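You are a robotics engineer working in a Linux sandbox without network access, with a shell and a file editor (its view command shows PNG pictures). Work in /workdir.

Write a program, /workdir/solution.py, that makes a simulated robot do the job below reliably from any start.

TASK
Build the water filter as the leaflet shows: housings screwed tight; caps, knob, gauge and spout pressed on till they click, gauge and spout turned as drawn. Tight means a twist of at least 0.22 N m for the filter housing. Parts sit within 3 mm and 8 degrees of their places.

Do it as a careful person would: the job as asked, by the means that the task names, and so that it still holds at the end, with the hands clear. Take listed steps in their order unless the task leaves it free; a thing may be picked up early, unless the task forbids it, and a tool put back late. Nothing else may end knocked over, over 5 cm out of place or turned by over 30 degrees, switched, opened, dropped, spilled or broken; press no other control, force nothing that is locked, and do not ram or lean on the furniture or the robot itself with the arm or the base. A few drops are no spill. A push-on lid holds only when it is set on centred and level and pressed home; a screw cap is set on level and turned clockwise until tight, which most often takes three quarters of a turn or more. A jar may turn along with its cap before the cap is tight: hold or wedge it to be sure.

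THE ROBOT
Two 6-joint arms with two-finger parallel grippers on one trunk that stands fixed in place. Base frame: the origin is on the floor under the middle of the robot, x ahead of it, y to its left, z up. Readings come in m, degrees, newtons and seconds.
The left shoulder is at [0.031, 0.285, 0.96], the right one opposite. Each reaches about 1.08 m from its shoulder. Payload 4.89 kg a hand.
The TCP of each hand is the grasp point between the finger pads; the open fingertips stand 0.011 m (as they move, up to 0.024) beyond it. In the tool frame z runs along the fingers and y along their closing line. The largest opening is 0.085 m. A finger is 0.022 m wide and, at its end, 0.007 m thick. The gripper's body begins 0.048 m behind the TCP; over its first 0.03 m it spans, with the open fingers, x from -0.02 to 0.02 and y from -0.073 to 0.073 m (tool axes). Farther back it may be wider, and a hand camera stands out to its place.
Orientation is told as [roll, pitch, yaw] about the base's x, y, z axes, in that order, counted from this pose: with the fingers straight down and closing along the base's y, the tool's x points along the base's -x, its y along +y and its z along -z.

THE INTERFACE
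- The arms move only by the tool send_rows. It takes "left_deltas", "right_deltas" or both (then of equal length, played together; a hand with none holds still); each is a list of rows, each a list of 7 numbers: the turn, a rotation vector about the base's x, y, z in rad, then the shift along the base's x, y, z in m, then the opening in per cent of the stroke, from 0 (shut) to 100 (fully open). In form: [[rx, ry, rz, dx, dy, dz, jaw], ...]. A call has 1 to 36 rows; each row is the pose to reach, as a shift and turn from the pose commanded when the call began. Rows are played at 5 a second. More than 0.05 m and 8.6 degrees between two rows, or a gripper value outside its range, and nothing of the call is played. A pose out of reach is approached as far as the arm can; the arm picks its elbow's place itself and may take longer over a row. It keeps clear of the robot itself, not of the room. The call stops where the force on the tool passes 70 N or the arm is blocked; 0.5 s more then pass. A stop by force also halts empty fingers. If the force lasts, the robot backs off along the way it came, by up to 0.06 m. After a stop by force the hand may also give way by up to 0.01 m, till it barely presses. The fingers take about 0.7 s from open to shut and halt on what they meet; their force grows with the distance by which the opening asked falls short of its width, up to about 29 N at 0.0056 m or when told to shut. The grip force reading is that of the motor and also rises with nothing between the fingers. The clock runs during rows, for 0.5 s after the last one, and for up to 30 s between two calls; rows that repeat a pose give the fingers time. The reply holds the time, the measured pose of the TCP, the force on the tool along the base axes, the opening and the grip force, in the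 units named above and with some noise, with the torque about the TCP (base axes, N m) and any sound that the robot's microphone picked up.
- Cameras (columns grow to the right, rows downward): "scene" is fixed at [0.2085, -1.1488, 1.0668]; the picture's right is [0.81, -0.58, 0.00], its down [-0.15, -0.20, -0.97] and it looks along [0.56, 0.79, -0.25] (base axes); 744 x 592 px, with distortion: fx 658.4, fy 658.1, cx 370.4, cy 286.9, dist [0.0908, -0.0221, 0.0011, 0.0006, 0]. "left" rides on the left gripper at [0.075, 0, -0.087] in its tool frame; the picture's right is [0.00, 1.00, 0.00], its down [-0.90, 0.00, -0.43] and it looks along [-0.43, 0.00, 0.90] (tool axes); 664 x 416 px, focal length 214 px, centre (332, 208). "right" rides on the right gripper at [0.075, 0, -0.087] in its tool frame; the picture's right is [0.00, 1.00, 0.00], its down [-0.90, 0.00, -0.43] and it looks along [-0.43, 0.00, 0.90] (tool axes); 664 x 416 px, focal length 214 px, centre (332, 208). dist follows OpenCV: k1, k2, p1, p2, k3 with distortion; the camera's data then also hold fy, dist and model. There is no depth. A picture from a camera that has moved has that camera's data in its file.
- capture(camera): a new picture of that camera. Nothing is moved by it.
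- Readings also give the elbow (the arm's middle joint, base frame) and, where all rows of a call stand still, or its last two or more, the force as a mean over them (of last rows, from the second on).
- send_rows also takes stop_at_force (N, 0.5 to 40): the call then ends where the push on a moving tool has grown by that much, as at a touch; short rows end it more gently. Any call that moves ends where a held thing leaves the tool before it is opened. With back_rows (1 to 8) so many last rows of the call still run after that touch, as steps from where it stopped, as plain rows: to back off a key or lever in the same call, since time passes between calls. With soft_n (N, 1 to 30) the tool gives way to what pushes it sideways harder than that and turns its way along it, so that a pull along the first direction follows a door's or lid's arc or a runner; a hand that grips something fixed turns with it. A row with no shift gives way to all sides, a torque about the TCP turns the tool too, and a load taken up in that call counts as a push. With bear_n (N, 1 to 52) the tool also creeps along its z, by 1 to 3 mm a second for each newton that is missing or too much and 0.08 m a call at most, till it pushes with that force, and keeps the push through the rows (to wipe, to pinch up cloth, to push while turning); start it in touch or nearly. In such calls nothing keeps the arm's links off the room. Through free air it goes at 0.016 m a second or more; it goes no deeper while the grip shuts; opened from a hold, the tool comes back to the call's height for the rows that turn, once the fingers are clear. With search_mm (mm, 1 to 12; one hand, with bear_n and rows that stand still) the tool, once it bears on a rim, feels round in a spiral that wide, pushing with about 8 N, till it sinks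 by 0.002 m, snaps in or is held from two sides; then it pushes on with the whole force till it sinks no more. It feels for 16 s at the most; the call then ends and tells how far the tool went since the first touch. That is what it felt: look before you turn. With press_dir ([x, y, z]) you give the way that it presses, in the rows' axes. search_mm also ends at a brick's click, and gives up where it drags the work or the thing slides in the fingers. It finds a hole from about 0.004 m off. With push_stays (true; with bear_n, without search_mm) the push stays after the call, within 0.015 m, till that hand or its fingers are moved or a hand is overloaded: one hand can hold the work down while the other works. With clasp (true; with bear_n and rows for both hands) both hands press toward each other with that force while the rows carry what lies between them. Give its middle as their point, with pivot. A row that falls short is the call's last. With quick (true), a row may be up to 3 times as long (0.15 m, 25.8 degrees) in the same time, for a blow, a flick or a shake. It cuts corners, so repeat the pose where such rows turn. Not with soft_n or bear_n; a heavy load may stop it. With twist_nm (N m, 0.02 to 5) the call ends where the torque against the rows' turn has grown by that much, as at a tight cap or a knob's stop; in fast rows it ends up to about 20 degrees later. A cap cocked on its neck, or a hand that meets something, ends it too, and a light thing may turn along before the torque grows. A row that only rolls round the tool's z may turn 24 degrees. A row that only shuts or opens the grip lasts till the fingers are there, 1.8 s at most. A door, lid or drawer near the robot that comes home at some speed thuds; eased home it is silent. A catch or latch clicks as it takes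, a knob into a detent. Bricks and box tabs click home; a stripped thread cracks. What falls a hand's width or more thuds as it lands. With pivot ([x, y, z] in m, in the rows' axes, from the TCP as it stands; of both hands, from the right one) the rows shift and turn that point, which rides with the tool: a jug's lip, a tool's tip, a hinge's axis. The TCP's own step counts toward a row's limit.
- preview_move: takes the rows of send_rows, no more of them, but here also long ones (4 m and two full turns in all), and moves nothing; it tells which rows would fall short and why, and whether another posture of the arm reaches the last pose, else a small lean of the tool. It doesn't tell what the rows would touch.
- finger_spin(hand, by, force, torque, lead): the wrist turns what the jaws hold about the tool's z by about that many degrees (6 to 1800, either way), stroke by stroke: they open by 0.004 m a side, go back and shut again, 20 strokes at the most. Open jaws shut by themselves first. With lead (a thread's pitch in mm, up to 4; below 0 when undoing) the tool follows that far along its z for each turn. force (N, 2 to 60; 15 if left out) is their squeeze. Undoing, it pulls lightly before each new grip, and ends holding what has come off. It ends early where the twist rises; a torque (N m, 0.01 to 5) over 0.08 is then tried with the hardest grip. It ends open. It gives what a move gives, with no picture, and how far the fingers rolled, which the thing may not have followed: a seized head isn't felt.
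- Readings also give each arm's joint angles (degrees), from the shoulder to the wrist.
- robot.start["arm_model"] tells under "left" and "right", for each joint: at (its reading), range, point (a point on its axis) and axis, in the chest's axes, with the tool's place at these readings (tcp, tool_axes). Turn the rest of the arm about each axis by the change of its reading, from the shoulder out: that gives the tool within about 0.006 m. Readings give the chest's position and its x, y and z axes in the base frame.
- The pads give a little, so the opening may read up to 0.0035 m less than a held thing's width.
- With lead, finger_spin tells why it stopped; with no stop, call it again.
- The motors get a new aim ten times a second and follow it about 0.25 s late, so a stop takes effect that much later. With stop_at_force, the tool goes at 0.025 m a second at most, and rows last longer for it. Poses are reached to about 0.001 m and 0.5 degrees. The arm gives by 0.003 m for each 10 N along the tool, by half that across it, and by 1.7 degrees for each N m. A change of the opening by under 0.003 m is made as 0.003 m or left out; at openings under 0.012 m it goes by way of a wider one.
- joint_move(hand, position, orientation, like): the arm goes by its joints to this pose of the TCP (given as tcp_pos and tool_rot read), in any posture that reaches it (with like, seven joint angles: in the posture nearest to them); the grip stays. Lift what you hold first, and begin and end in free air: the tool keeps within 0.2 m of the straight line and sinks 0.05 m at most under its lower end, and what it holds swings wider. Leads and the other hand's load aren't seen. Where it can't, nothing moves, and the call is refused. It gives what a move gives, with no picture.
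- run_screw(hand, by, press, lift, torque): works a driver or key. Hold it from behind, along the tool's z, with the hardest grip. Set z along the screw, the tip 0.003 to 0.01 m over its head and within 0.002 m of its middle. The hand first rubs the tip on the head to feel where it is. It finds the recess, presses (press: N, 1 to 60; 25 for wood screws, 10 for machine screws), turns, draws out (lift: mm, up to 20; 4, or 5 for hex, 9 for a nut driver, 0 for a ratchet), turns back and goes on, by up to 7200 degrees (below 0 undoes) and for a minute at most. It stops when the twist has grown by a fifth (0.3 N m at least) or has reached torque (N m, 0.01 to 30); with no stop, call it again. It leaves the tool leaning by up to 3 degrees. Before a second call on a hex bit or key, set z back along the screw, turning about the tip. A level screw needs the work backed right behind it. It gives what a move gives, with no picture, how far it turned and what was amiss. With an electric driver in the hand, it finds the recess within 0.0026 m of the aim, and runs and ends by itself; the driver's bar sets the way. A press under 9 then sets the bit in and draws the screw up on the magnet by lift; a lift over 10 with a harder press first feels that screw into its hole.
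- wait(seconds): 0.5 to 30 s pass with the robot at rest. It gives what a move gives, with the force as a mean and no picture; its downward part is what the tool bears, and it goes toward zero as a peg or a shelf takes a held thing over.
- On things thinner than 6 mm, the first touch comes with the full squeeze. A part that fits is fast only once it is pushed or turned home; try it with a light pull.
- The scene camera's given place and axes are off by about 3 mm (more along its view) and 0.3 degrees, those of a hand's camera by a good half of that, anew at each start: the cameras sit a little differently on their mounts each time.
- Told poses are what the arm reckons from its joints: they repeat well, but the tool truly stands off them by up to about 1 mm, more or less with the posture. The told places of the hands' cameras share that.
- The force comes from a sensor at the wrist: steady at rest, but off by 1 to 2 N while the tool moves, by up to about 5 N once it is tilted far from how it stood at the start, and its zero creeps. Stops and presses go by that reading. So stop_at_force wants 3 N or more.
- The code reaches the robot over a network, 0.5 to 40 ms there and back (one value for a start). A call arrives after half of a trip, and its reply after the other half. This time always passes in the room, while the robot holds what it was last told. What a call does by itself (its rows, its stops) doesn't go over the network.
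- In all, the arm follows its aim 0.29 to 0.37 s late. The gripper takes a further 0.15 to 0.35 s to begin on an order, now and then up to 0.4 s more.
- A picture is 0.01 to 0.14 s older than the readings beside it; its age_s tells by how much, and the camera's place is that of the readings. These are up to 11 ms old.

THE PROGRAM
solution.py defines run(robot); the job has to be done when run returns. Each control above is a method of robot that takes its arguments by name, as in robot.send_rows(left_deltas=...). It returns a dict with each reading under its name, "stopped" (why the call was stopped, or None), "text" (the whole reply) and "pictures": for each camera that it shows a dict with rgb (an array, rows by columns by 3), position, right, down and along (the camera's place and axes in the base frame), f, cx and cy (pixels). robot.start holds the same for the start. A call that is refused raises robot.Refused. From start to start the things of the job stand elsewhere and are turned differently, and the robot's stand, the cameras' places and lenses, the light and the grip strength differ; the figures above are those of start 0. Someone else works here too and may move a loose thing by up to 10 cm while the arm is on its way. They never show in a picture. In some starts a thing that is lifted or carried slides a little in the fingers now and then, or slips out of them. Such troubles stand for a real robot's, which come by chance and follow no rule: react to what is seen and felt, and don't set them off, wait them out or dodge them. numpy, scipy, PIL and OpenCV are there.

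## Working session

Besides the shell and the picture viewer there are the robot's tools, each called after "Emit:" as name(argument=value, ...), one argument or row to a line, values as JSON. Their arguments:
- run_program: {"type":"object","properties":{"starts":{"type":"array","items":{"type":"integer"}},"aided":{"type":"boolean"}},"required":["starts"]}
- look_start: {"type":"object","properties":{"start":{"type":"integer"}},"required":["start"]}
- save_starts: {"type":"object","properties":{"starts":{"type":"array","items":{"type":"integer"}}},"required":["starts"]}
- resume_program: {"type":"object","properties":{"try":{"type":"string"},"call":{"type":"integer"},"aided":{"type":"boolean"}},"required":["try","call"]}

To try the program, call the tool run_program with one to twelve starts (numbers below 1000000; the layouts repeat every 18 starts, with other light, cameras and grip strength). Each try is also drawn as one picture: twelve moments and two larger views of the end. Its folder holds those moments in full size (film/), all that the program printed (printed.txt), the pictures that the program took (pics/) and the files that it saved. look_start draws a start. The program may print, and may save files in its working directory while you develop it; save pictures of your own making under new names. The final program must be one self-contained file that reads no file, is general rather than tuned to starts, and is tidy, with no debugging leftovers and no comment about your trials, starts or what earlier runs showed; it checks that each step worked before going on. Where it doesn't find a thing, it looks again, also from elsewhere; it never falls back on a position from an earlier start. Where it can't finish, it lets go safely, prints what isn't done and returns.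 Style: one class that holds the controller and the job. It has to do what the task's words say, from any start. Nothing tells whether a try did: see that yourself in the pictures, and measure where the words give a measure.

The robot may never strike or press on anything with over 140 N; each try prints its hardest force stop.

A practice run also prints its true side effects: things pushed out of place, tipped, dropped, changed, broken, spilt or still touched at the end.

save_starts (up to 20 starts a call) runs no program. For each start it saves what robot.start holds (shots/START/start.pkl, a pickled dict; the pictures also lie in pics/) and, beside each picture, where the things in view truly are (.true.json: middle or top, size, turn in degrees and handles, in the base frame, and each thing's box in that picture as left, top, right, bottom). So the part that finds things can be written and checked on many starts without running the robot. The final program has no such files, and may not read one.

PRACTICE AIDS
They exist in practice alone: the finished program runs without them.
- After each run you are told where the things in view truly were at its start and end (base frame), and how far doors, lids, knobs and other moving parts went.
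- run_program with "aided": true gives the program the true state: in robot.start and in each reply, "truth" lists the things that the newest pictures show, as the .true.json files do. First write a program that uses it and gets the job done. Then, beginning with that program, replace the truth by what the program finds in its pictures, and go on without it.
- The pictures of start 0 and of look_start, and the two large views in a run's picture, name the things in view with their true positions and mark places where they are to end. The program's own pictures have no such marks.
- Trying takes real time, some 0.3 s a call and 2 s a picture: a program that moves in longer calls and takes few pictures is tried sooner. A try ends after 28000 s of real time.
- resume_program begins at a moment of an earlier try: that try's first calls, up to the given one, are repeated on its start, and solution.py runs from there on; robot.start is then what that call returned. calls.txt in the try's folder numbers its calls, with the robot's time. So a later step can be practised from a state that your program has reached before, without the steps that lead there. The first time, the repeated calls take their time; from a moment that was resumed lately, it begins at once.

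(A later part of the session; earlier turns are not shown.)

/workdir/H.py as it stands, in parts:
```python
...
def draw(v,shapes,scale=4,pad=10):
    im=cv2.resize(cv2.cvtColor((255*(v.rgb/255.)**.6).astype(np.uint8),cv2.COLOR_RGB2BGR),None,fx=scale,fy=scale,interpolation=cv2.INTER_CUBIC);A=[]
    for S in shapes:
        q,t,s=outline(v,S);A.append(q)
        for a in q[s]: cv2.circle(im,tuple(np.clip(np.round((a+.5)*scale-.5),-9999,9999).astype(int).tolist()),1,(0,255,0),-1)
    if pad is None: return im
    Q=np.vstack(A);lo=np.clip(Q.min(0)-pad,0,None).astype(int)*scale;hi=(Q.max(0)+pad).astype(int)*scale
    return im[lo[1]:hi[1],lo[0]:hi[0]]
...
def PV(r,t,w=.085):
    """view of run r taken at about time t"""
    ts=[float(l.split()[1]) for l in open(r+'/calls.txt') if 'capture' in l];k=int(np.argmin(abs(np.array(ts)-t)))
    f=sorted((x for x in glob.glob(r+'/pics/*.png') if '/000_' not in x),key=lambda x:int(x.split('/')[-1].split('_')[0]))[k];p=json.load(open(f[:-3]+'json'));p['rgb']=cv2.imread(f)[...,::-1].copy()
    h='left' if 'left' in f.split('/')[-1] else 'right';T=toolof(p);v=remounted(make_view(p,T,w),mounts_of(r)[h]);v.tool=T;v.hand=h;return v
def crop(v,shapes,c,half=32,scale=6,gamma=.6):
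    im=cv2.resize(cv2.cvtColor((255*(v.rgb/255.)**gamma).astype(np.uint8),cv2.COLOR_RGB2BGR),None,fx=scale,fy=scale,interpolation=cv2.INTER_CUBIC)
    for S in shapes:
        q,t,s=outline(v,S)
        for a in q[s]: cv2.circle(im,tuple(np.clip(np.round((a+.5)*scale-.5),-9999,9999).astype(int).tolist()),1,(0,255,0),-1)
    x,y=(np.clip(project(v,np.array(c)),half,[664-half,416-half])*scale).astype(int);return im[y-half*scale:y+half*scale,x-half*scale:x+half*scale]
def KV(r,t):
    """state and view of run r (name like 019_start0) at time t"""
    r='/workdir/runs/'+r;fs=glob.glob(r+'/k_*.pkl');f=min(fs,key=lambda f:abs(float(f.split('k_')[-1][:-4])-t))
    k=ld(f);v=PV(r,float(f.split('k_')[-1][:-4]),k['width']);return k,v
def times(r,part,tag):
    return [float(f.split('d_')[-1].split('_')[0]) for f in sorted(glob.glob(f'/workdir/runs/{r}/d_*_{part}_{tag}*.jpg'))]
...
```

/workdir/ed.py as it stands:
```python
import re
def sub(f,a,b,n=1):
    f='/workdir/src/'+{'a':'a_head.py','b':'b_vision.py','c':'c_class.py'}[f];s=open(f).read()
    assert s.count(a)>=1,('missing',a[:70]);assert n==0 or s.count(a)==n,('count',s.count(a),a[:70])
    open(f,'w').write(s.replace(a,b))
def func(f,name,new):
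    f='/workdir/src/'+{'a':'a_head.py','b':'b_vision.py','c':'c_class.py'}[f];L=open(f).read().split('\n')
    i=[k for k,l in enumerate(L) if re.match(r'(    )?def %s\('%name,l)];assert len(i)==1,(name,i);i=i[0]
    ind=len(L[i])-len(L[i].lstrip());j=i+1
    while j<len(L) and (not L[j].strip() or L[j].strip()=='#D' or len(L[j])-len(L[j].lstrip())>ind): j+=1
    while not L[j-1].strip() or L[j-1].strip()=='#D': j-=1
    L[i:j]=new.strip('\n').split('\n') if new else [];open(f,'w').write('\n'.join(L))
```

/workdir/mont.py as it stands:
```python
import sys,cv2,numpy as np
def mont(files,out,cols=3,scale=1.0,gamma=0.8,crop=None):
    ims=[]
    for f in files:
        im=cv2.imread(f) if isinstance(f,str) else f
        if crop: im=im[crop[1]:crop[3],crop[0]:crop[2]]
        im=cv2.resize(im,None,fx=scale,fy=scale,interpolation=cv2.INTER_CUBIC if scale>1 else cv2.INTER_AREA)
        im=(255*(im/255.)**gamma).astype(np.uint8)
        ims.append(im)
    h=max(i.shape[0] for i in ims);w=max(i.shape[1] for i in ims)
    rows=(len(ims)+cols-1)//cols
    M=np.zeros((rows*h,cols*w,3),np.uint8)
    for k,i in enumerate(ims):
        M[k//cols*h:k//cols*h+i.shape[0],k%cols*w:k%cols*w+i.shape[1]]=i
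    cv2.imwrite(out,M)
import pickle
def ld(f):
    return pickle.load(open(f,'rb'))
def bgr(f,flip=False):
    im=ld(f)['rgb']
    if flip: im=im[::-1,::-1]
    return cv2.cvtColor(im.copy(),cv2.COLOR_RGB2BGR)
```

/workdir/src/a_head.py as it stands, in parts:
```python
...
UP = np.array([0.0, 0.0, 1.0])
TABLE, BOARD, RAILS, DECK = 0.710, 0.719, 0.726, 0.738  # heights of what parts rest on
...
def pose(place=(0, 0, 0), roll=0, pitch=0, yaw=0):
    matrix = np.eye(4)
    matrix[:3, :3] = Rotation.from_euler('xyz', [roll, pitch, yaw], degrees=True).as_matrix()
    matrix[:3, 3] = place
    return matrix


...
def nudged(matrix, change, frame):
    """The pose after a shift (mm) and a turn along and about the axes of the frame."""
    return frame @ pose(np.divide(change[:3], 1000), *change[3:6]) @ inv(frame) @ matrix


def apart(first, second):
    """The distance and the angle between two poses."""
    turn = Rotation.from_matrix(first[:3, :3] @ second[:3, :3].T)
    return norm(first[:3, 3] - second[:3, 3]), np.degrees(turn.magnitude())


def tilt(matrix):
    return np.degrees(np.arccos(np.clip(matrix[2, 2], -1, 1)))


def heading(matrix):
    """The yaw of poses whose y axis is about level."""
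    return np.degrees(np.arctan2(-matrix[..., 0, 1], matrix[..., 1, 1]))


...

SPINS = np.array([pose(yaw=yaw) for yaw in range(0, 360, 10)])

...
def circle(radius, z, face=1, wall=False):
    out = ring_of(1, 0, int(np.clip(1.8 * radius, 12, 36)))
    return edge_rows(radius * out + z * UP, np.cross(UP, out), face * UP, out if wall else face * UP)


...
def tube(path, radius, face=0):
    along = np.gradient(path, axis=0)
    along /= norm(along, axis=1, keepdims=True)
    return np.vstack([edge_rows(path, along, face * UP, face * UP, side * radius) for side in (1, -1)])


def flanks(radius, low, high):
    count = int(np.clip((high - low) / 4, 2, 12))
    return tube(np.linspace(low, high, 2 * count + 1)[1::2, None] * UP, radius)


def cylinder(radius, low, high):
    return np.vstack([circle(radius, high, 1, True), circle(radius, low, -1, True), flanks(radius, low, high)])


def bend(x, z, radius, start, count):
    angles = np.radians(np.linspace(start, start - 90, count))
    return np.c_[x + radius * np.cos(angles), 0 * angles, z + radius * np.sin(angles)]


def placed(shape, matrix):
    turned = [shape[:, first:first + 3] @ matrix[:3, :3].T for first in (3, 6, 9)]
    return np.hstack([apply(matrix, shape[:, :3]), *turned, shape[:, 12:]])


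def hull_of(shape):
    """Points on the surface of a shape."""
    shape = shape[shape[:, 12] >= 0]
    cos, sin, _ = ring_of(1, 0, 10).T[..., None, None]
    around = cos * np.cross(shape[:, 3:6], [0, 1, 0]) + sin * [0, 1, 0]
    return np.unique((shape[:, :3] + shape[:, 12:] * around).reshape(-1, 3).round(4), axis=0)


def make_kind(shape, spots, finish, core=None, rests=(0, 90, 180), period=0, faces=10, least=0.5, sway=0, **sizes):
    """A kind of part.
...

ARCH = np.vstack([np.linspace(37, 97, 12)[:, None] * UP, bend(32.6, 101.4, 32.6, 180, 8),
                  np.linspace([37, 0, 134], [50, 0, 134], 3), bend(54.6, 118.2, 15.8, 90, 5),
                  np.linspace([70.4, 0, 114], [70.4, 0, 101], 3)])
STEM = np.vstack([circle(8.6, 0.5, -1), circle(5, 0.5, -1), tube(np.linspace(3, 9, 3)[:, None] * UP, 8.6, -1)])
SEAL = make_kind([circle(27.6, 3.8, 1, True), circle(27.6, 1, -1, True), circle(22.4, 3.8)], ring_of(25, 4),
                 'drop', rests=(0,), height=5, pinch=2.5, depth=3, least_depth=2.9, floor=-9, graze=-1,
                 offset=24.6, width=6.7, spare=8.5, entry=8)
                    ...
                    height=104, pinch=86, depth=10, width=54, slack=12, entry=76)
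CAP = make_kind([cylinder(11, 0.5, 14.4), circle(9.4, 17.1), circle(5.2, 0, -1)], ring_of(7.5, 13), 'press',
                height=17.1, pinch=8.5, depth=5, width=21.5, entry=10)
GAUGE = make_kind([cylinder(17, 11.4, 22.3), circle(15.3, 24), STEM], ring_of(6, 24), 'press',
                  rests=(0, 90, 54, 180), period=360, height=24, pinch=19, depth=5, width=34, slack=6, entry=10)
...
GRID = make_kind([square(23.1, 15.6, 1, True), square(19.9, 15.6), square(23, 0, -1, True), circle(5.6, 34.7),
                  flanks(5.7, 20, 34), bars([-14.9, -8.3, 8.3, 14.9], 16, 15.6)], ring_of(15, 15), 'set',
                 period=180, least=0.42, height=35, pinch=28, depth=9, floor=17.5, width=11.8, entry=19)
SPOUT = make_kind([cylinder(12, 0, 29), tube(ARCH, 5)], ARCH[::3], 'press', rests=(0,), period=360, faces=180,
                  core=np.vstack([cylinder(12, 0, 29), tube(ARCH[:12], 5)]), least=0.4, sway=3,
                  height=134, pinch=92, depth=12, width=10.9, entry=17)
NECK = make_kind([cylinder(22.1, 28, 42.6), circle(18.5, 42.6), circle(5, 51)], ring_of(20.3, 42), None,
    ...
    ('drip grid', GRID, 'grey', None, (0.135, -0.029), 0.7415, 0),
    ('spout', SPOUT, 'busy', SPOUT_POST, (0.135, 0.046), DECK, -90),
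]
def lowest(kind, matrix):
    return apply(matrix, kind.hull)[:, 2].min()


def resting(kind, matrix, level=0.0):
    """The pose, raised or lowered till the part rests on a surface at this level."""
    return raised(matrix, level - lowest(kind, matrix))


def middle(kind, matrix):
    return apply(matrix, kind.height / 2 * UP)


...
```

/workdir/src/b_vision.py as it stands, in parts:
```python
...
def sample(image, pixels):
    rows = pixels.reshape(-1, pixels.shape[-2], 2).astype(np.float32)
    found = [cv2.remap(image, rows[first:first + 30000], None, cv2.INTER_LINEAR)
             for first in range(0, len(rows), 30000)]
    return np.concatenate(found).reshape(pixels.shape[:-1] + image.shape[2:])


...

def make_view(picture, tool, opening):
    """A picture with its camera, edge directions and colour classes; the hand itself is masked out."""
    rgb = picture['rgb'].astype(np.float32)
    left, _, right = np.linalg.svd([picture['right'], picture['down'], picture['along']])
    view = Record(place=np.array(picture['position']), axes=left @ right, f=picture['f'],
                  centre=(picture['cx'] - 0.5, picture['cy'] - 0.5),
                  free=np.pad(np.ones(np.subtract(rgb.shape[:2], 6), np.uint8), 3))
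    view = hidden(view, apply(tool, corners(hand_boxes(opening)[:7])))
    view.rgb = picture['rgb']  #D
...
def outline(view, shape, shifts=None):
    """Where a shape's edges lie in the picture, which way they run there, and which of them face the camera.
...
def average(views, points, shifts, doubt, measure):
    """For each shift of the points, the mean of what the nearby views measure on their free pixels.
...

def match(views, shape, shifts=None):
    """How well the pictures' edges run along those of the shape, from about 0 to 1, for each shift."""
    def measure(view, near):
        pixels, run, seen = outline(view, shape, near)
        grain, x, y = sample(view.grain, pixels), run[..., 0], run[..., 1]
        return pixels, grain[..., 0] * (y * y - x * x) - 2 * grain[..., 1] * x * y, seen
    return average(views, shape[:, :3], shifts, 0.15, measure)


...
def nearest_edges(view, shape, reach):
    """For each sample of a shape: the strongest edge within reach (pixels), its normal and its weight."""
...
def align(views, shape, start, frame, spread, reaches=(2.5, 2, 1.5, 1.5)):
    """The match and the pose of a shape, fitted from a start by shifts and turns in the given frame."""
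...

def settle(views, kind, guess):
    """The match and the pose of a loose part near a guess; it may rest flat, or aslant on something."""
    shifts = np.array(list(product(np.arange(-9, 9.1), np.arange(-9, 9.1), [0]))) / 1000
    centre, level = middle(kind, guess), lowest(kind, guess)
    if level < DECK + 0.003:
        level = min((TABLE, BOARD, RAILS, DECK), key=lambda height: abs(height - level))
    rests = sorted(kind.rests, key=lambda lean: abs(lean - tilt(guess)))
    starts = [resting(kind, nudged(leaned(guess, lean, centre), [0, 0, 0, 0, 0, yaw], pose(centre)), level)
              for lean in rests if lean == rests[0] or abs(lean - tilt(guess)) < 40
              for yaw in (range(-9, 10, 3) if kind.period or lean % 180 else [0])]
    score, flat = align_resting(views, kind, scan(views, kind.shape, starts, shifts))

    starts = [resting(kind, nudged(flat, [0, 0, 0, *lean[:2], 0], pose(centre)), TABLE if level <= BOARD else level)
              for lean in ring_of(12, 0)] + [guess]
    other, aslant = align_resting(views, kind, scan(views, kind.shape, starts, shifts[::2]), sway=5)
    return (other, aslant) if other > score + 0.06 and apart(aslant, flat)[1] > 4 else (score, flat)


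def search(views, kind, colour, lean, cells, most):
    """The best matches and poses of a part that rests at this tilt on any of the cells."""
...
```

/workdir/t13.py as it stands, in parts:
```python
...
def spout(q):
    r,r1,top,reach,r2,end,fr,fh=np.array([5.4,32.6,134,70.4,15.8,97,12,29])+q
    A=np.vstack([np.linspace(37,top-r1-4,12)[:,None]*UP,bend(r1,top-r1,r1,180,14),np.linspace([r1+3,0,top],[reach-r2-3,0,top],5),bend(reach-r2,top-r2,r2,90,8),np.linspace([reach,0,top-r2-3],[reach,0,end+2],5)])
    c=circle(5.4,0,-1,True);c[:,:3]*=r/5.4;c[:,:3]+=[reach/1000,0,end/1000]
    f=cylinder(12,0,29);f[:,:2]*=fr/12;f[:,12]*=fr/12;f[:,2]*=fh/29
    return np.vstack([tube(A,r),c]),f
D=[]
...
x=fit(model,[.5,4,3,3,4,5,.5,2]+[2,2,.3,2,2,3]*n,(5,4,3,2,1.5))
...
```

View /workdir/m.png

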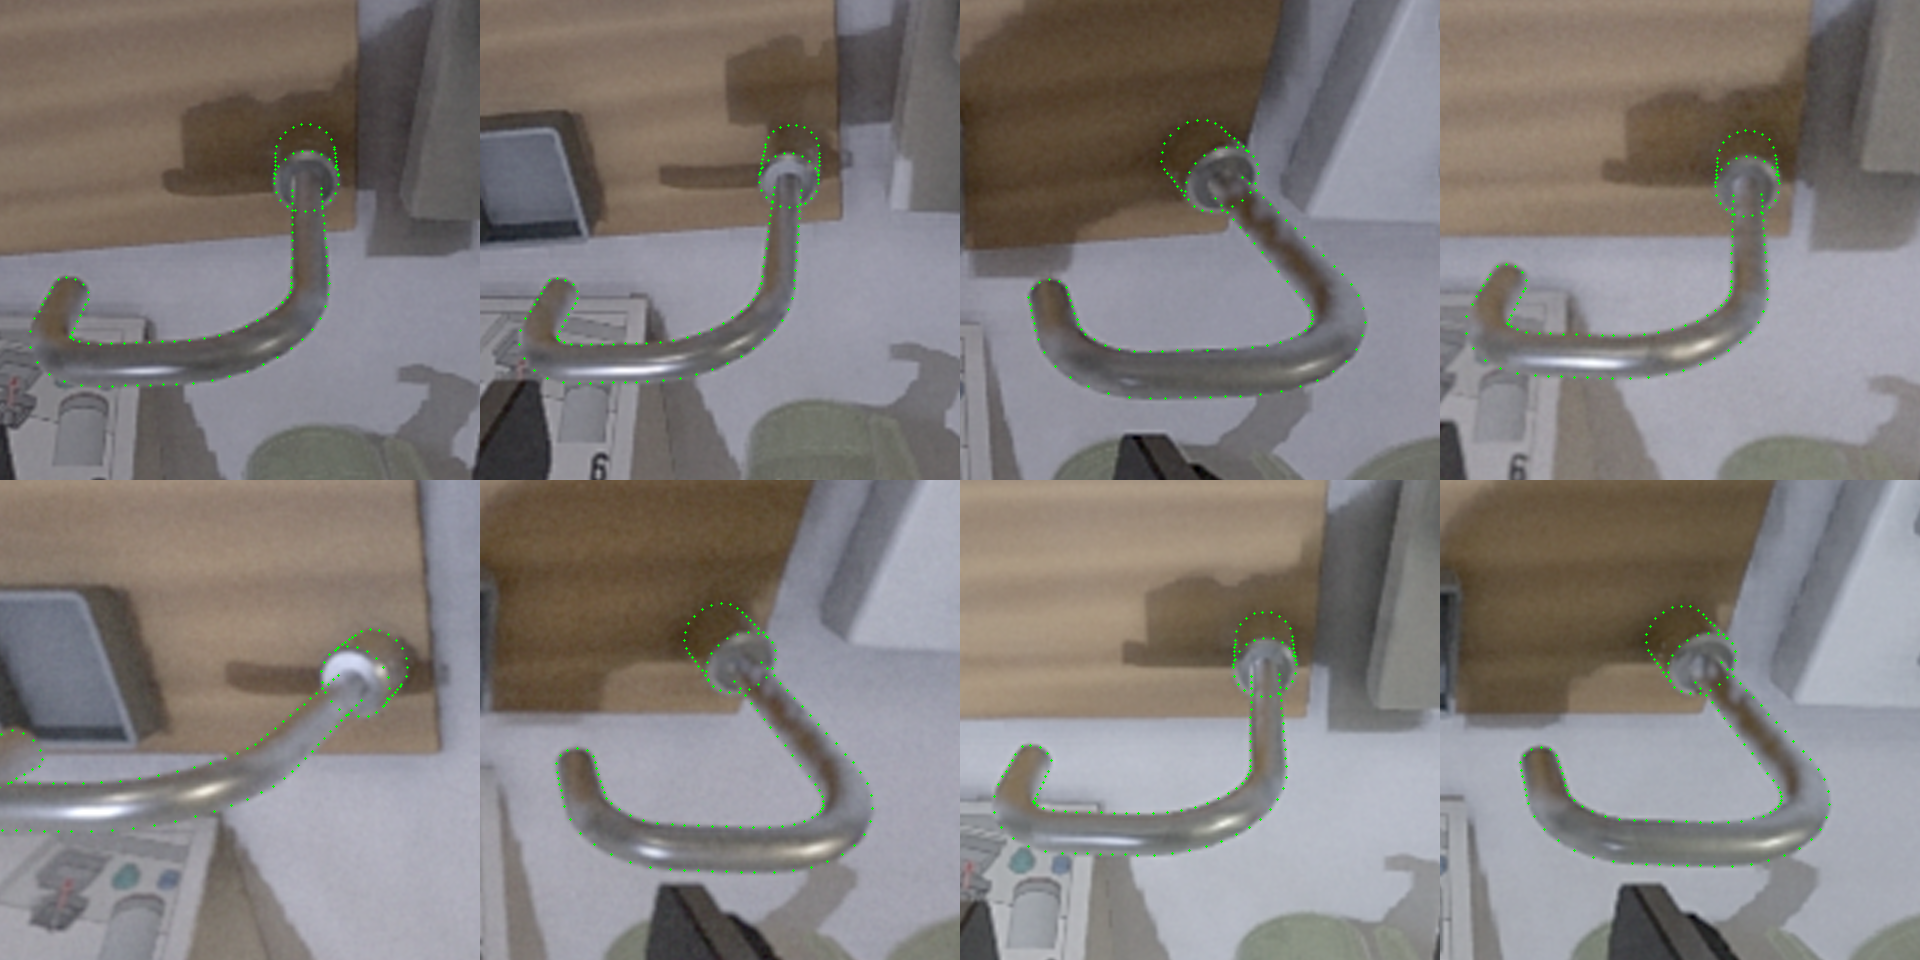

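```bash
cd /workdir && cat >> t13.py <<'E'
ims=[]
for rad in (5.3,5.5):
  q=x[:8].copy();q[0]=rad-5.4;A,f=spout(q);A=A[(A[:,2]>.1005)&(A[:,0]>.004)]
  for i,s in enumerate((0,1,2,3,5,11,13,15,16,17)):
    r=f'019_start{s}';k,v=KV(r,times(r,'spout','held')[0]);P=D[i][0];Q=nudged(P,x[8+6*i:14+6*i],P)
    G=k['tool']@inv(inv(Q)@P@k['parts'][-1]['grip'])
    pinch=G@pose([0,0,.092])
    sc,F=align([v],A,G,pinch,[3,.3,3,.2,4,4],(8,6,4,3,2,1.5))
    L=inv(G)@F;print(s,'%.2f -> %.2f'%(match([v],placed(A,G))[0],sc),'foot',L[:3,3]*1000,'rot',Rotation.from_matrix(L[:3,:3]).as_rotvec(degrees=True))
    if rad==5.5: ims.append(draw(v,[placed(A,F)],2,None)[130:600,570:760])
cv2.imwrite('m.png',np.hstack(ims))
E
python3 t13.py | tail -20
```

```text
0 0.48 -> 0.44 foot [ 2.14 -0.01  0.55] rot [-0.04 -1.55 -0.15]
1 0.27 -> 0.49 foot [1.75 0.   1.02] rot [-0.    0.11 -0.64]
2 0.40 -> 0.47 foot [ 0.63 -0.03  1.23] rot [-0.07  0.04 -0.51]
3 0.25 -> 0.46 foot [ 2.24 -0.    1.  ] rot [ 0.03 -0.18 -0.3 ]
5 0.39 -> 0.46 foot [2.35 0.   1.06] rot [-0.03 -0.64 -0.23]
11 0.06 -> 0.31 foot [ 0.54 -0.06 -0.08] rot [-0.03  1.72  1.49]
13 0.02 -> 0.45 foot [-0.22 -0.03  0.05] rot [-0.04  1.18  1.35]
15 0.13 -> 0.43 foot [1.56 0.02 0.7 ] rot [-0.02 -0.29  0.68]
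16 0.27 -> 0.45 foot [ 2.79 -0.02  1.34] rot [ 0.02 -0.48 -0.65]
17 0.33 -> 0.41 foot [1.24 0.02 0.63] rot [-0.02  0.22  0.34]
0 0.46 -> 0.47 foot [-0.36  0.02 -0.19] rot [-0.02  0.1  -0.1 ]
1 0.19 -> 0.45 foot [-0.51  0.03  0.05] rot [ 0.    1.22 -0.7 ]
2 0.35 -> 0.45 foot [-0.27  0.01 -0.15] rot [-0.05  0.41 -0.46]
3 0.25 -> 0.45 foot [-0.11  0.    0.06] rot [ 0.01  0.92 -0.38]
5 0.45 -> 0.49 foot [0.03 0.02 0.14] rot [-0.03  0.48 -0.18]
11 0.05 -> 0.30 foot [-1.6  -0.09 -1.05] rot [-0.05  2.39  1.44]
13 0.01 -> 0.43 foot [-1.98 -0.05 -0.72] rot [-0.04  1.62  1.3 ]
15 0.14 -> 0.47 foot [-0.64  0.01 -0.2 ] rot [-0.04  0.16  0.59]
16 0.18 -> 0.51 foot [0.57 0.   0.39] rot [ 0.05  1.64 -0.54]
17 0.29 -> 0.37 foot [0.09 0.01 0.13] rot [-0.03  0.1   0.27]
```

View /workdir/m.png

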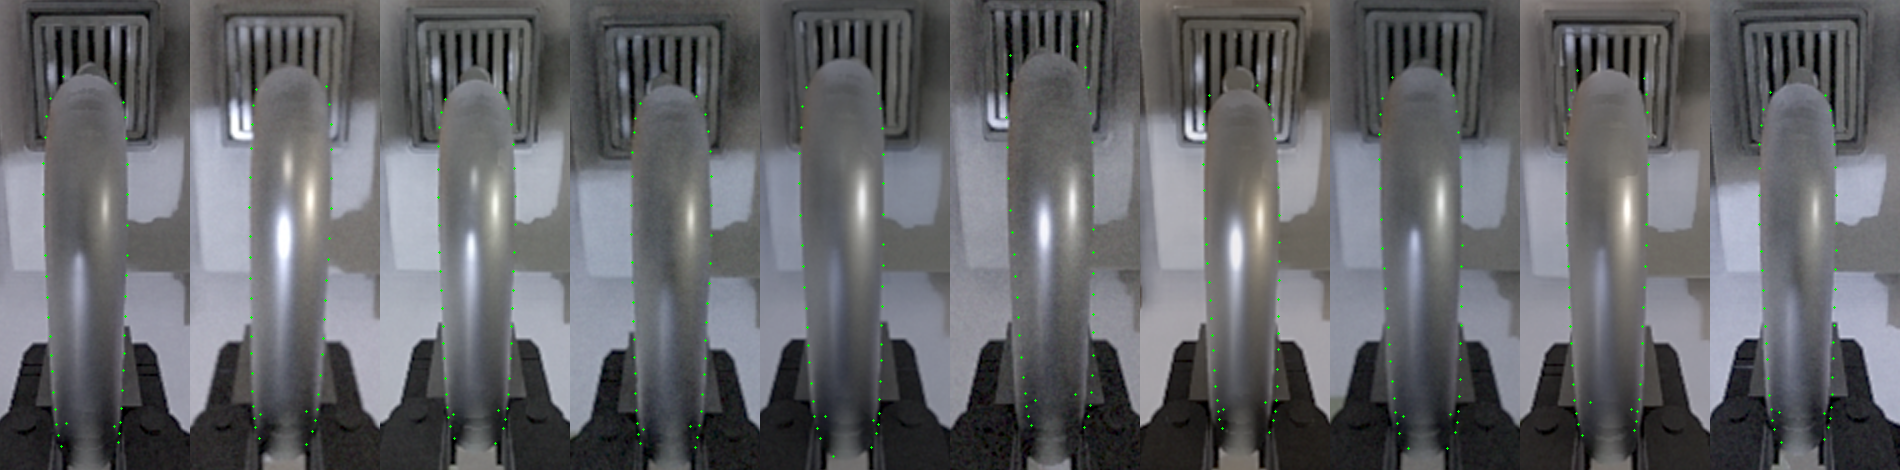

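```bash
cd /workdir && rm -rf src_019 && cp -r src src_019 && python3 - <<'E'
from ed import *
# spout: arch along y
sub('a','''def bend(x, z, radius, start, count):
    angles = np.radians(np.linspace(start, start - 90, count))
    return np.c_[x + radius * np.cos(angles), 0 * angles, z + radius * np.sin(angles)]
''','''def bend(y, z, radius, start, count):
    angles = np.radians(np.linspace(start, start - 90, count))
    return np.c_[0 * angles, y + radius * np.cos(angles), z + radius * np.sin(angles)]


def behind_arch(shape):
    """The shape with normals that leave it unseen from where the spout's arch hides it."""
    return np.hstack([shape[:, :6], np.tile([1, -0.3, 0, -1, -0.3, 0], (len(shape), 1)), shape[:, 12:]])
''')
sub('a','''    around = cos * np.cross(shape[:, 3:6], [0, 1, 0]) + sin * [0, 1, 0]''','''    around = cos * np.cross(shape[:, 3:6], [1, 0, 0]) + sin * [1, 0, 0]''')
sub('a','''ARCH = np.vstack([np.linspace(37, 97, 12)[:, None] * UP, bend(32.6, 101.4, 32.6, 180, 8),
                  np.linspace([37, 0, 134], [50, 0, 134], 3), bend(54.6, 118.2, 15.8, 90, 5),
                  np.linspace([70.4, 0, 114], [70.4, 0, 101], 3)])
''','''ARCH = np.vstack([bend(33.6, 101.9, 33.6, 180, 12), np.linspace([0, 37, 135.5], [0, 49, 135.5], 4),
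                  bend(52.4, 117.9, 17.6, 90, 7), np.linspace([0, 70, 114], [0, 70, 103], 3)])
RISER = np.vstack([circle(12, 0, -1, True), behind_arch(np.vstack([circle(12, 29.5), flanks(12, 0, 29.5),
                                                                   flanks(5.4, 35, 100)]))])
''')
sub('a','''SPOUT = make_kind([cylinder(12, 0, 29), tube(ARCH, 5)], ARCH[::3], 'press', rests=(0,), period=360, faces=180,
                  core=np.vstack([cylinder(12, 0, 29), tube(ARCH[:12], 5)]), least=0.4, sway=3,
                  height=134, pinch=92, depth=12, width=10.9, entry=17)''','''SPOUT = make_kind([RISER, tube(ARCH, 5.45)], np.vstack([[40 * UP, 60 * UP, 80 * UP], ARCH[::5]]), 'press',
                  rests=(0, 90, -90), period=360, faces=180, least=0.42, sway=3,
                  height=135, pinch=92, depth=12, width=10.9, entry=17)''')
sub('a',"(0.135, 0.046), DECK, -90)","(0.135, 0.046), DECK, 180)")
sub('b','''def settle(views, kind, guess):''','''def identify(views, kind, centre, level):
    """The match and the pose of a part near this centre that lies any way, on or a little over this level."""
    coarse, shifts = [blurred(view) for view in views], lattice(15, 3, range(0, 29, 4))
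    step, shape = 15 if kind.height < 0.05 else 9, kind.shape[::len(kind.shape) // 40]
    found = []
    for lean, spin in product({*range(0, 181, step), *map(abs, kind.rests)}, {0, kind.period // 2 // 90 * 90}):
        turns = 360 * (1 if kind.period and kind is not GAUGE else np.sin(np.radians(lean))) // step + 1
        for yaw in np.arange(turns) * 360 / turns:
            start = resting(kind, pose(centre, 0, lean, yaw) @ pose(-kind.height / 2 * UP, yaw=spin), level)
            scores = match(coarse, placed(shape, start), shifts)
            found.append((scores.max(), pose(shifts[scores.argmax()]) @ start))
    fits = [align(views, kind.shape, start, pose(middle(kind, start)), [3, 3, 3, 8, 8, 8], (5, 4, 3, 2, 1.5))
            for _, start in sorted(found, key=lambda entry: -entry[0])[:16]]
    FITS[:] = fits  #D
    return max(fits, key=lambda entry: entry[0])


FITS = []  #D
def settle(views, kind, guess):''')
sub('b','''def make_view(picture''','''def blurred(view):
    """The view with wide edges, for a coarse search."""
    return Record(**{**vars(view), 'grain': cv2.GaussianBlur(view.grain, (0, 0), 2)})


def make_view(picture''')
sub('a','''SPINS = np.array(''','''def lattice(reach, step, heights=(0,)):
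    """Shifts on a square lattice that is given in millimetres."""
    steps = np.arange(-reach, reach + 0.1, step)
    return np.array(list(product(steps, steps, heights))) / 1000


SPINS = np.array(''')
E
cat > t14.py <<'E'
from H import *
import time
ims=[]
def T(r,ts,kind,c):
    vs=[KV(r,t)[1] if r>'019' else PV('runs/'+r,t) for t in ts];t0=time.time()
    sc,P=identify(vs,kind,np.array(c),TABLE if c[2]<.745 else DECK)
    print(r,'%.2f'%sc,middle(kind,P)*1000,'tilt %.0f yaw %.0f low %.1f'%(tilt(P),heading(P),1000*lowest(kind,P)),'%.1fs'%(time.time()-t0),[(round(float(s),2),round(tilt(p))) for s,p in sorted(FITS,key=lambda e:-e[0]) if apart(p,P)[1]>20 and abs(tilt(p)-tilt(P))>10][:3])
    ims.append(np.hstack([crop(v,[placed(kind.shape,P)],middle(kind,P),50,3) for v in vs]))
T('019_start16',(1389.2,1394,1401),CAP,(.844,-.616,.72))
T('019_start16',(1137.3,1154.5,1161.8),CAP,(.798,-.534,.72))
T('019_start16',(1208.3,1222.1,1225.4),CAP,(.802,-.534,.72))
T('019_start7',(1285.1,1288.9,1292.8),GRID,(.693,-.081,.76))
ts=sorted(float(f.split('k_')[-1][:-4]) for f in glob.glob('runs/019_start9/k_*'));ts=[t for t in ts if t>90][:3]
T('019_start9',ts,SEAL,(.662,-.058,.74))
print(KV('019_start9',ts[0])[0]['parts'][0]['lost_at'])
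r='019_start16';ts=sorted(float(f.split('k_')[-1][:-4]) for f in glob.glob(f'runs/{r}/k_*'));ts=[t for t in ts if t>1811][:3]
T(r,ts,SPOUT,(.85,-.40,.72))
cv2.imwrite('m.png',np.vstack([np.hstack(ims[i:i+2]) for i in range(0,len(ims),2)]))
E
python3 t14.py
```

```text
019_start16 0.72 [ 842.77 -615.57  721.26] tilt 28 yaw 157 low 709.0 1.7s [(0.62, 13), (0.58, 8)]
019_start16 0.63 [ 793.15 -534.26  728.98] tilt 91 yaw -90 low 717.9 1.7s [(0.56, 19), (0.55, 6), (0.55, 22)]
019_start16 0.65 [ 793.06 -534.16  729.76] tilt 27 yaw -154 low 717.6 1.8s [(0.62, 13), (0.61, 45), (0.58, 44)]
019_start7 0.53 [690.31 -80.14 768.73] tilt 17 yaw -93 low 745.4 3.4s [(0.48, 169), (0.45, 42), (0.44, 176)]
019_start9 0.91 [658.6  -60.89 739.09] tilt 1 yaw -103 low 736.6 1.1s [(0.86, 178), (0.86, 179), (0.86, 178)]
[0.68 0.02 0.78]
019_start16 0.26 [ 860.73 -399.37  807.25] tilt 161 yaw -173 low 736.5 15.9s [(0.24, 101), (0.24, 105), (0.23, 106)]
```

View /workdir/m.png

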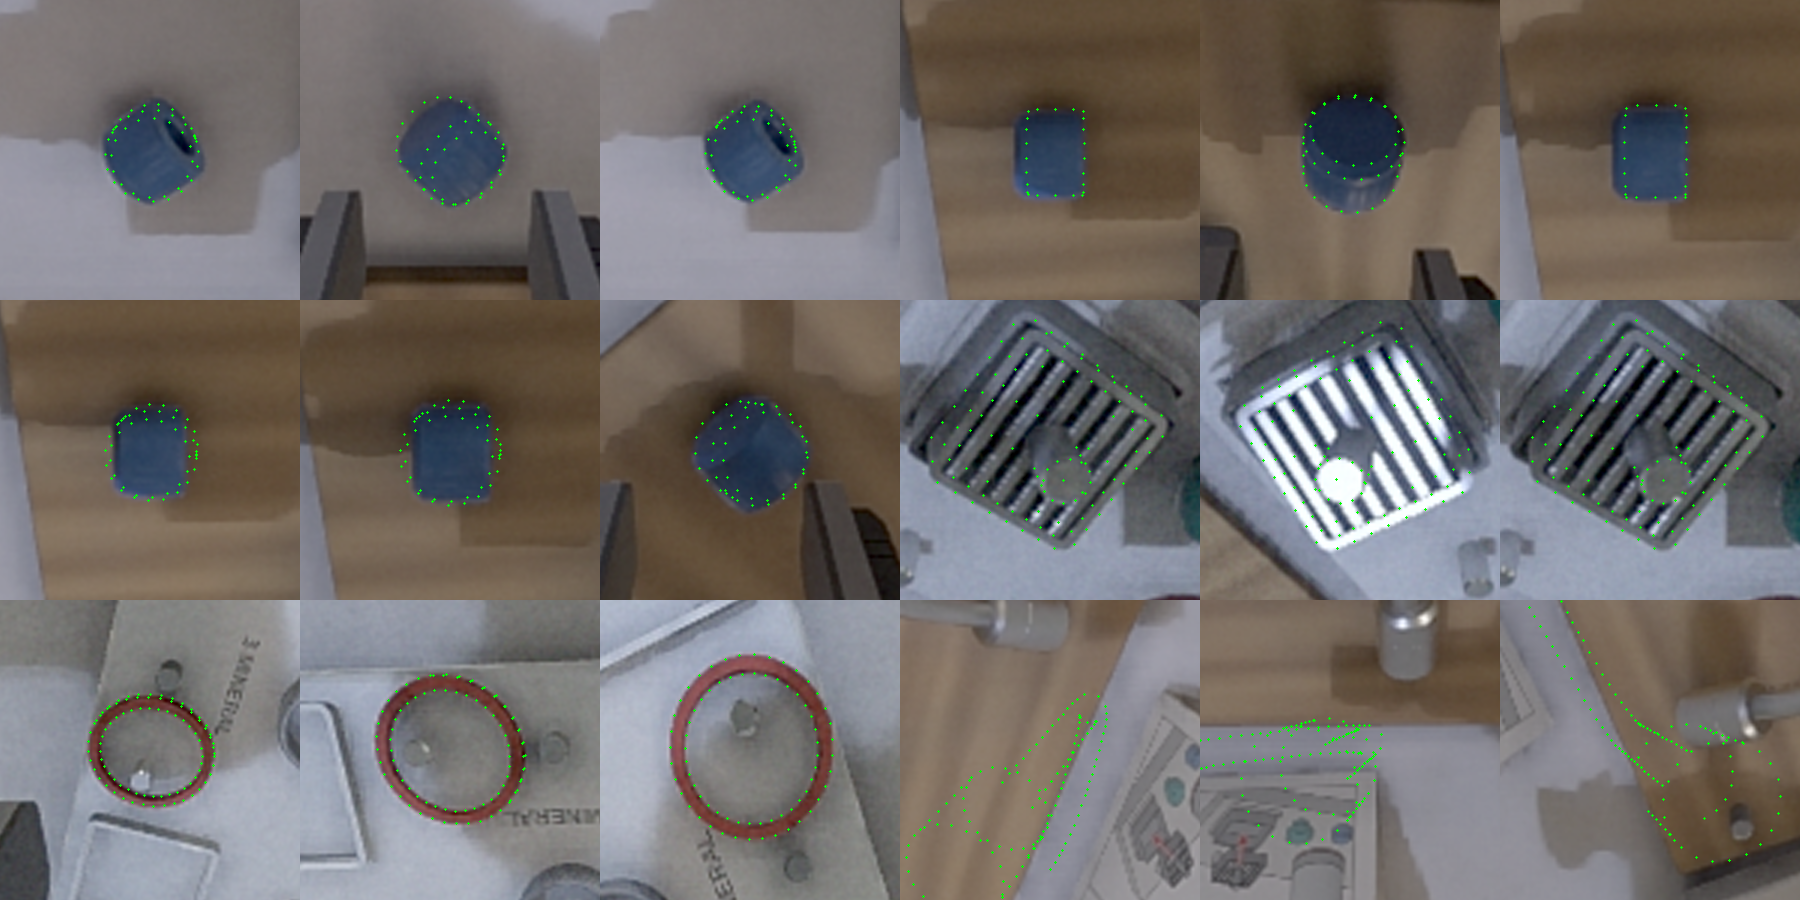

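```bash
cd /workdir && python3 - <<'E'
from ed import *
func('b','identify','''
def crispness(views, shape):
    """Like the match, but only edges that lie within a fraction of a pixel count."""
    def measure(view, _):
        pixels, run, seen = outline(view, shape)
        edges = nearest_edges(view, shape, 3)[0]
        return pixels[None], agreement(view, pixels, run) * np.exp(-((edges - pixels) ** 2).sum(1)), seen
    return average(views, shape[:, :3], None, 0.15, measure)[0]


def identify(views, kind, centre, level):
    """The match and the pose of a part near this centre that lies any way, on or a little over this level."""
    coarse, shifts = [blurred(view) for view in views], lattice(15, 3, range(0, 29, 4))
    step, shape = 15 if kind.height < 0.05 else 9, kind.shape[::len(kind.shape) // 40]
    fits = []
    for lean in {*range(0, 181, step), *map(abs, kind.rests)}:
        turns = 360 * (1 if kind.period and kind is not GAUGE else np.sin(np.radians(lean))) // step + 1
        found = []
        for yaw, spin in product(np.arange(turns) * 360 / turns, {0, kind.period // 180 * 90}):
            start = resting(kind, pose(centre, 0, lean, yaw) @ pose(-kind.height / 2 * UP, yaw=spin), level)
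            scores = match(coarse, placed(shape, start), shifts)
            found.append((scores.max(), pose(shifts[scores.argmax()]) @ start))
        sway = 1 if lean in kind.rests else 6
        for _, start in sorted(found, key=lambda entry: -entry[0])[:6 if lean in kind.rests else 2]:
            score, place = align(views, kind.shape, start, pose(middle(kind, start)), [3, 3, 3, sway, sway, 8], (5, 4, 3, 2, 1.5))
            fits.append((crispness(views, placed(kind.shape, place)), place, score))
    FITS[:] = fits  #D
    return max(fits, key=lambda entry: entry[0])[:2]


FITS = []  #D
''')
sub('b','''        pixels, run, seen = outline(view, shape, near)
        grain, x, y = sample(view.grain, pixels), run[..., 0], run[..., 1]
        return pixels, grain[..., 0] * (y * y - x * x) - 2 * grain[..., 1] * x * y, seen
''','''        pixels, run, seen = outline(view, shape, near)
        return pixels, agreement(view, pixels, run), seen
''')
sub('b','''def match(views, shape, shifts=None):''','''def agreement(view, pixels, run):
    """Near 1 where an edge of the picture runs the given way, near -1 where one runs across it."""
    grain, x, y = sample(view.grain, pixels), run[..., 0], run[..., 1]
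    return grain[..., 0] * (y * y - x * x) - 2 * grain[..., 1] * x * y


def match(views, shape, shifts=None):''')
sub('a','circle(9.4, 17.1), circle(5.2, 0, -1)]','circle(9.4, 17.1, 1, True), circle(5.2, 0, -1)]')
E
sed -i 's/\[(round(float(s),2),round(tilt(p))) for s,p in sorted(FITS,key=lambda e:-e\[0\]) if apart(p,P)\[1\]>20 and abs(tilt(p)-tilt(P))>10\]\[:3\]/[(round(float(s),2),round(float(m),2),round(tilt(p))) for s,p,m in sorted(FITS,key=lambda e:-e[0])][:9]/; s/(.85,-.40,.72)/(.765,-.385,.72)/' t14.py; python3 t14.py
```

```text
019_start16 0.50 [ 843.24 -615.72  720.91] tilt 92 yaw -50 low 709.7 1.9s [(0.5, 0.68, 92), (0.49, 0.68, 90), (0.47, 0.67, 90), (0.42, 0.59, 87), (0.41, 0.69, 23), (0.4, 0.69, 29), (0.39, 0.59, 90), (0.37, 0.59, 135), (0.37, 0.6, 138)]
019_start16 0.59 [ 793.1  -534.21  729.17] tilt 92 yaw -88 low 718.0 1.9s [(0.59, 0.72, 92), (0.56, 0.66, 90), (0.55, 0.66, 90), (0.55, 0.66, 90), (0.48, 0.57, 90), (0.47, 0.59, 91), (0.44, 0.56, 80), (0.41, 0.46, 90), (0.39, 0.57, 83)]
019_start16 0.46 [ 793.74 -534.33  728.82] tilt 90 yaw -90 low 717.8 1.9s [(0.46, 0.6, 90), (0.46, 0.64, 94), (0.41, 0.61, 96), (0.36, 0.55, 90), (0.34, 0.56, 90), (0.31, 0.43, 90), (0.27, 0.55, 130), (0.27, 0.54, 134), (0.26, 0.64, 22)]
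019_start7 0.41 [690.3  -80.14 768.71] tilt 17 yaw -93 low 745.4 3.8s [(0.41, 0.53, 17), (0.35, 0.48, 140), (0.3, 0.48, 169), (0.3, 0.4, 180), (0.28, 0.38, 143), (0.28, 0.45, 42), (0.28, 0.39, 179), (0.27, 0.39, 180), (0.27, 0.28, 108)]
019_start9 0.83 [658.62 -60.84 739.25] tilt 0 yaw 0 low 736.8 1.1s [(0.83, 0.9, 0), (0.82, 0.9, 2), (0.82, 0.9, 2), (0.81, 0.9, 3), (0.81, 0.9, 3), (0.8, 0.86, 179), (0.78, 0.86, 178), (0.78, 0.86, 179), (0.66, 0.86, 168)]
[0.68 0.02 0.78]
019_start16 0.20 [ 766.51 -384.13  784.32] tilt 122 yaw 3 low 739.5 16.4s [(0.2, 0.27, 122), (0.16, 0.25, 38), (0.16, 0.28, 117), (0.16, 0.28, 131), (0.15, 0.25, 63), (0.15, 0.26, 55), (0.15, 0.27, 66), (0.14, 0.24, 36), (0.14, 0.24, 150)]
```

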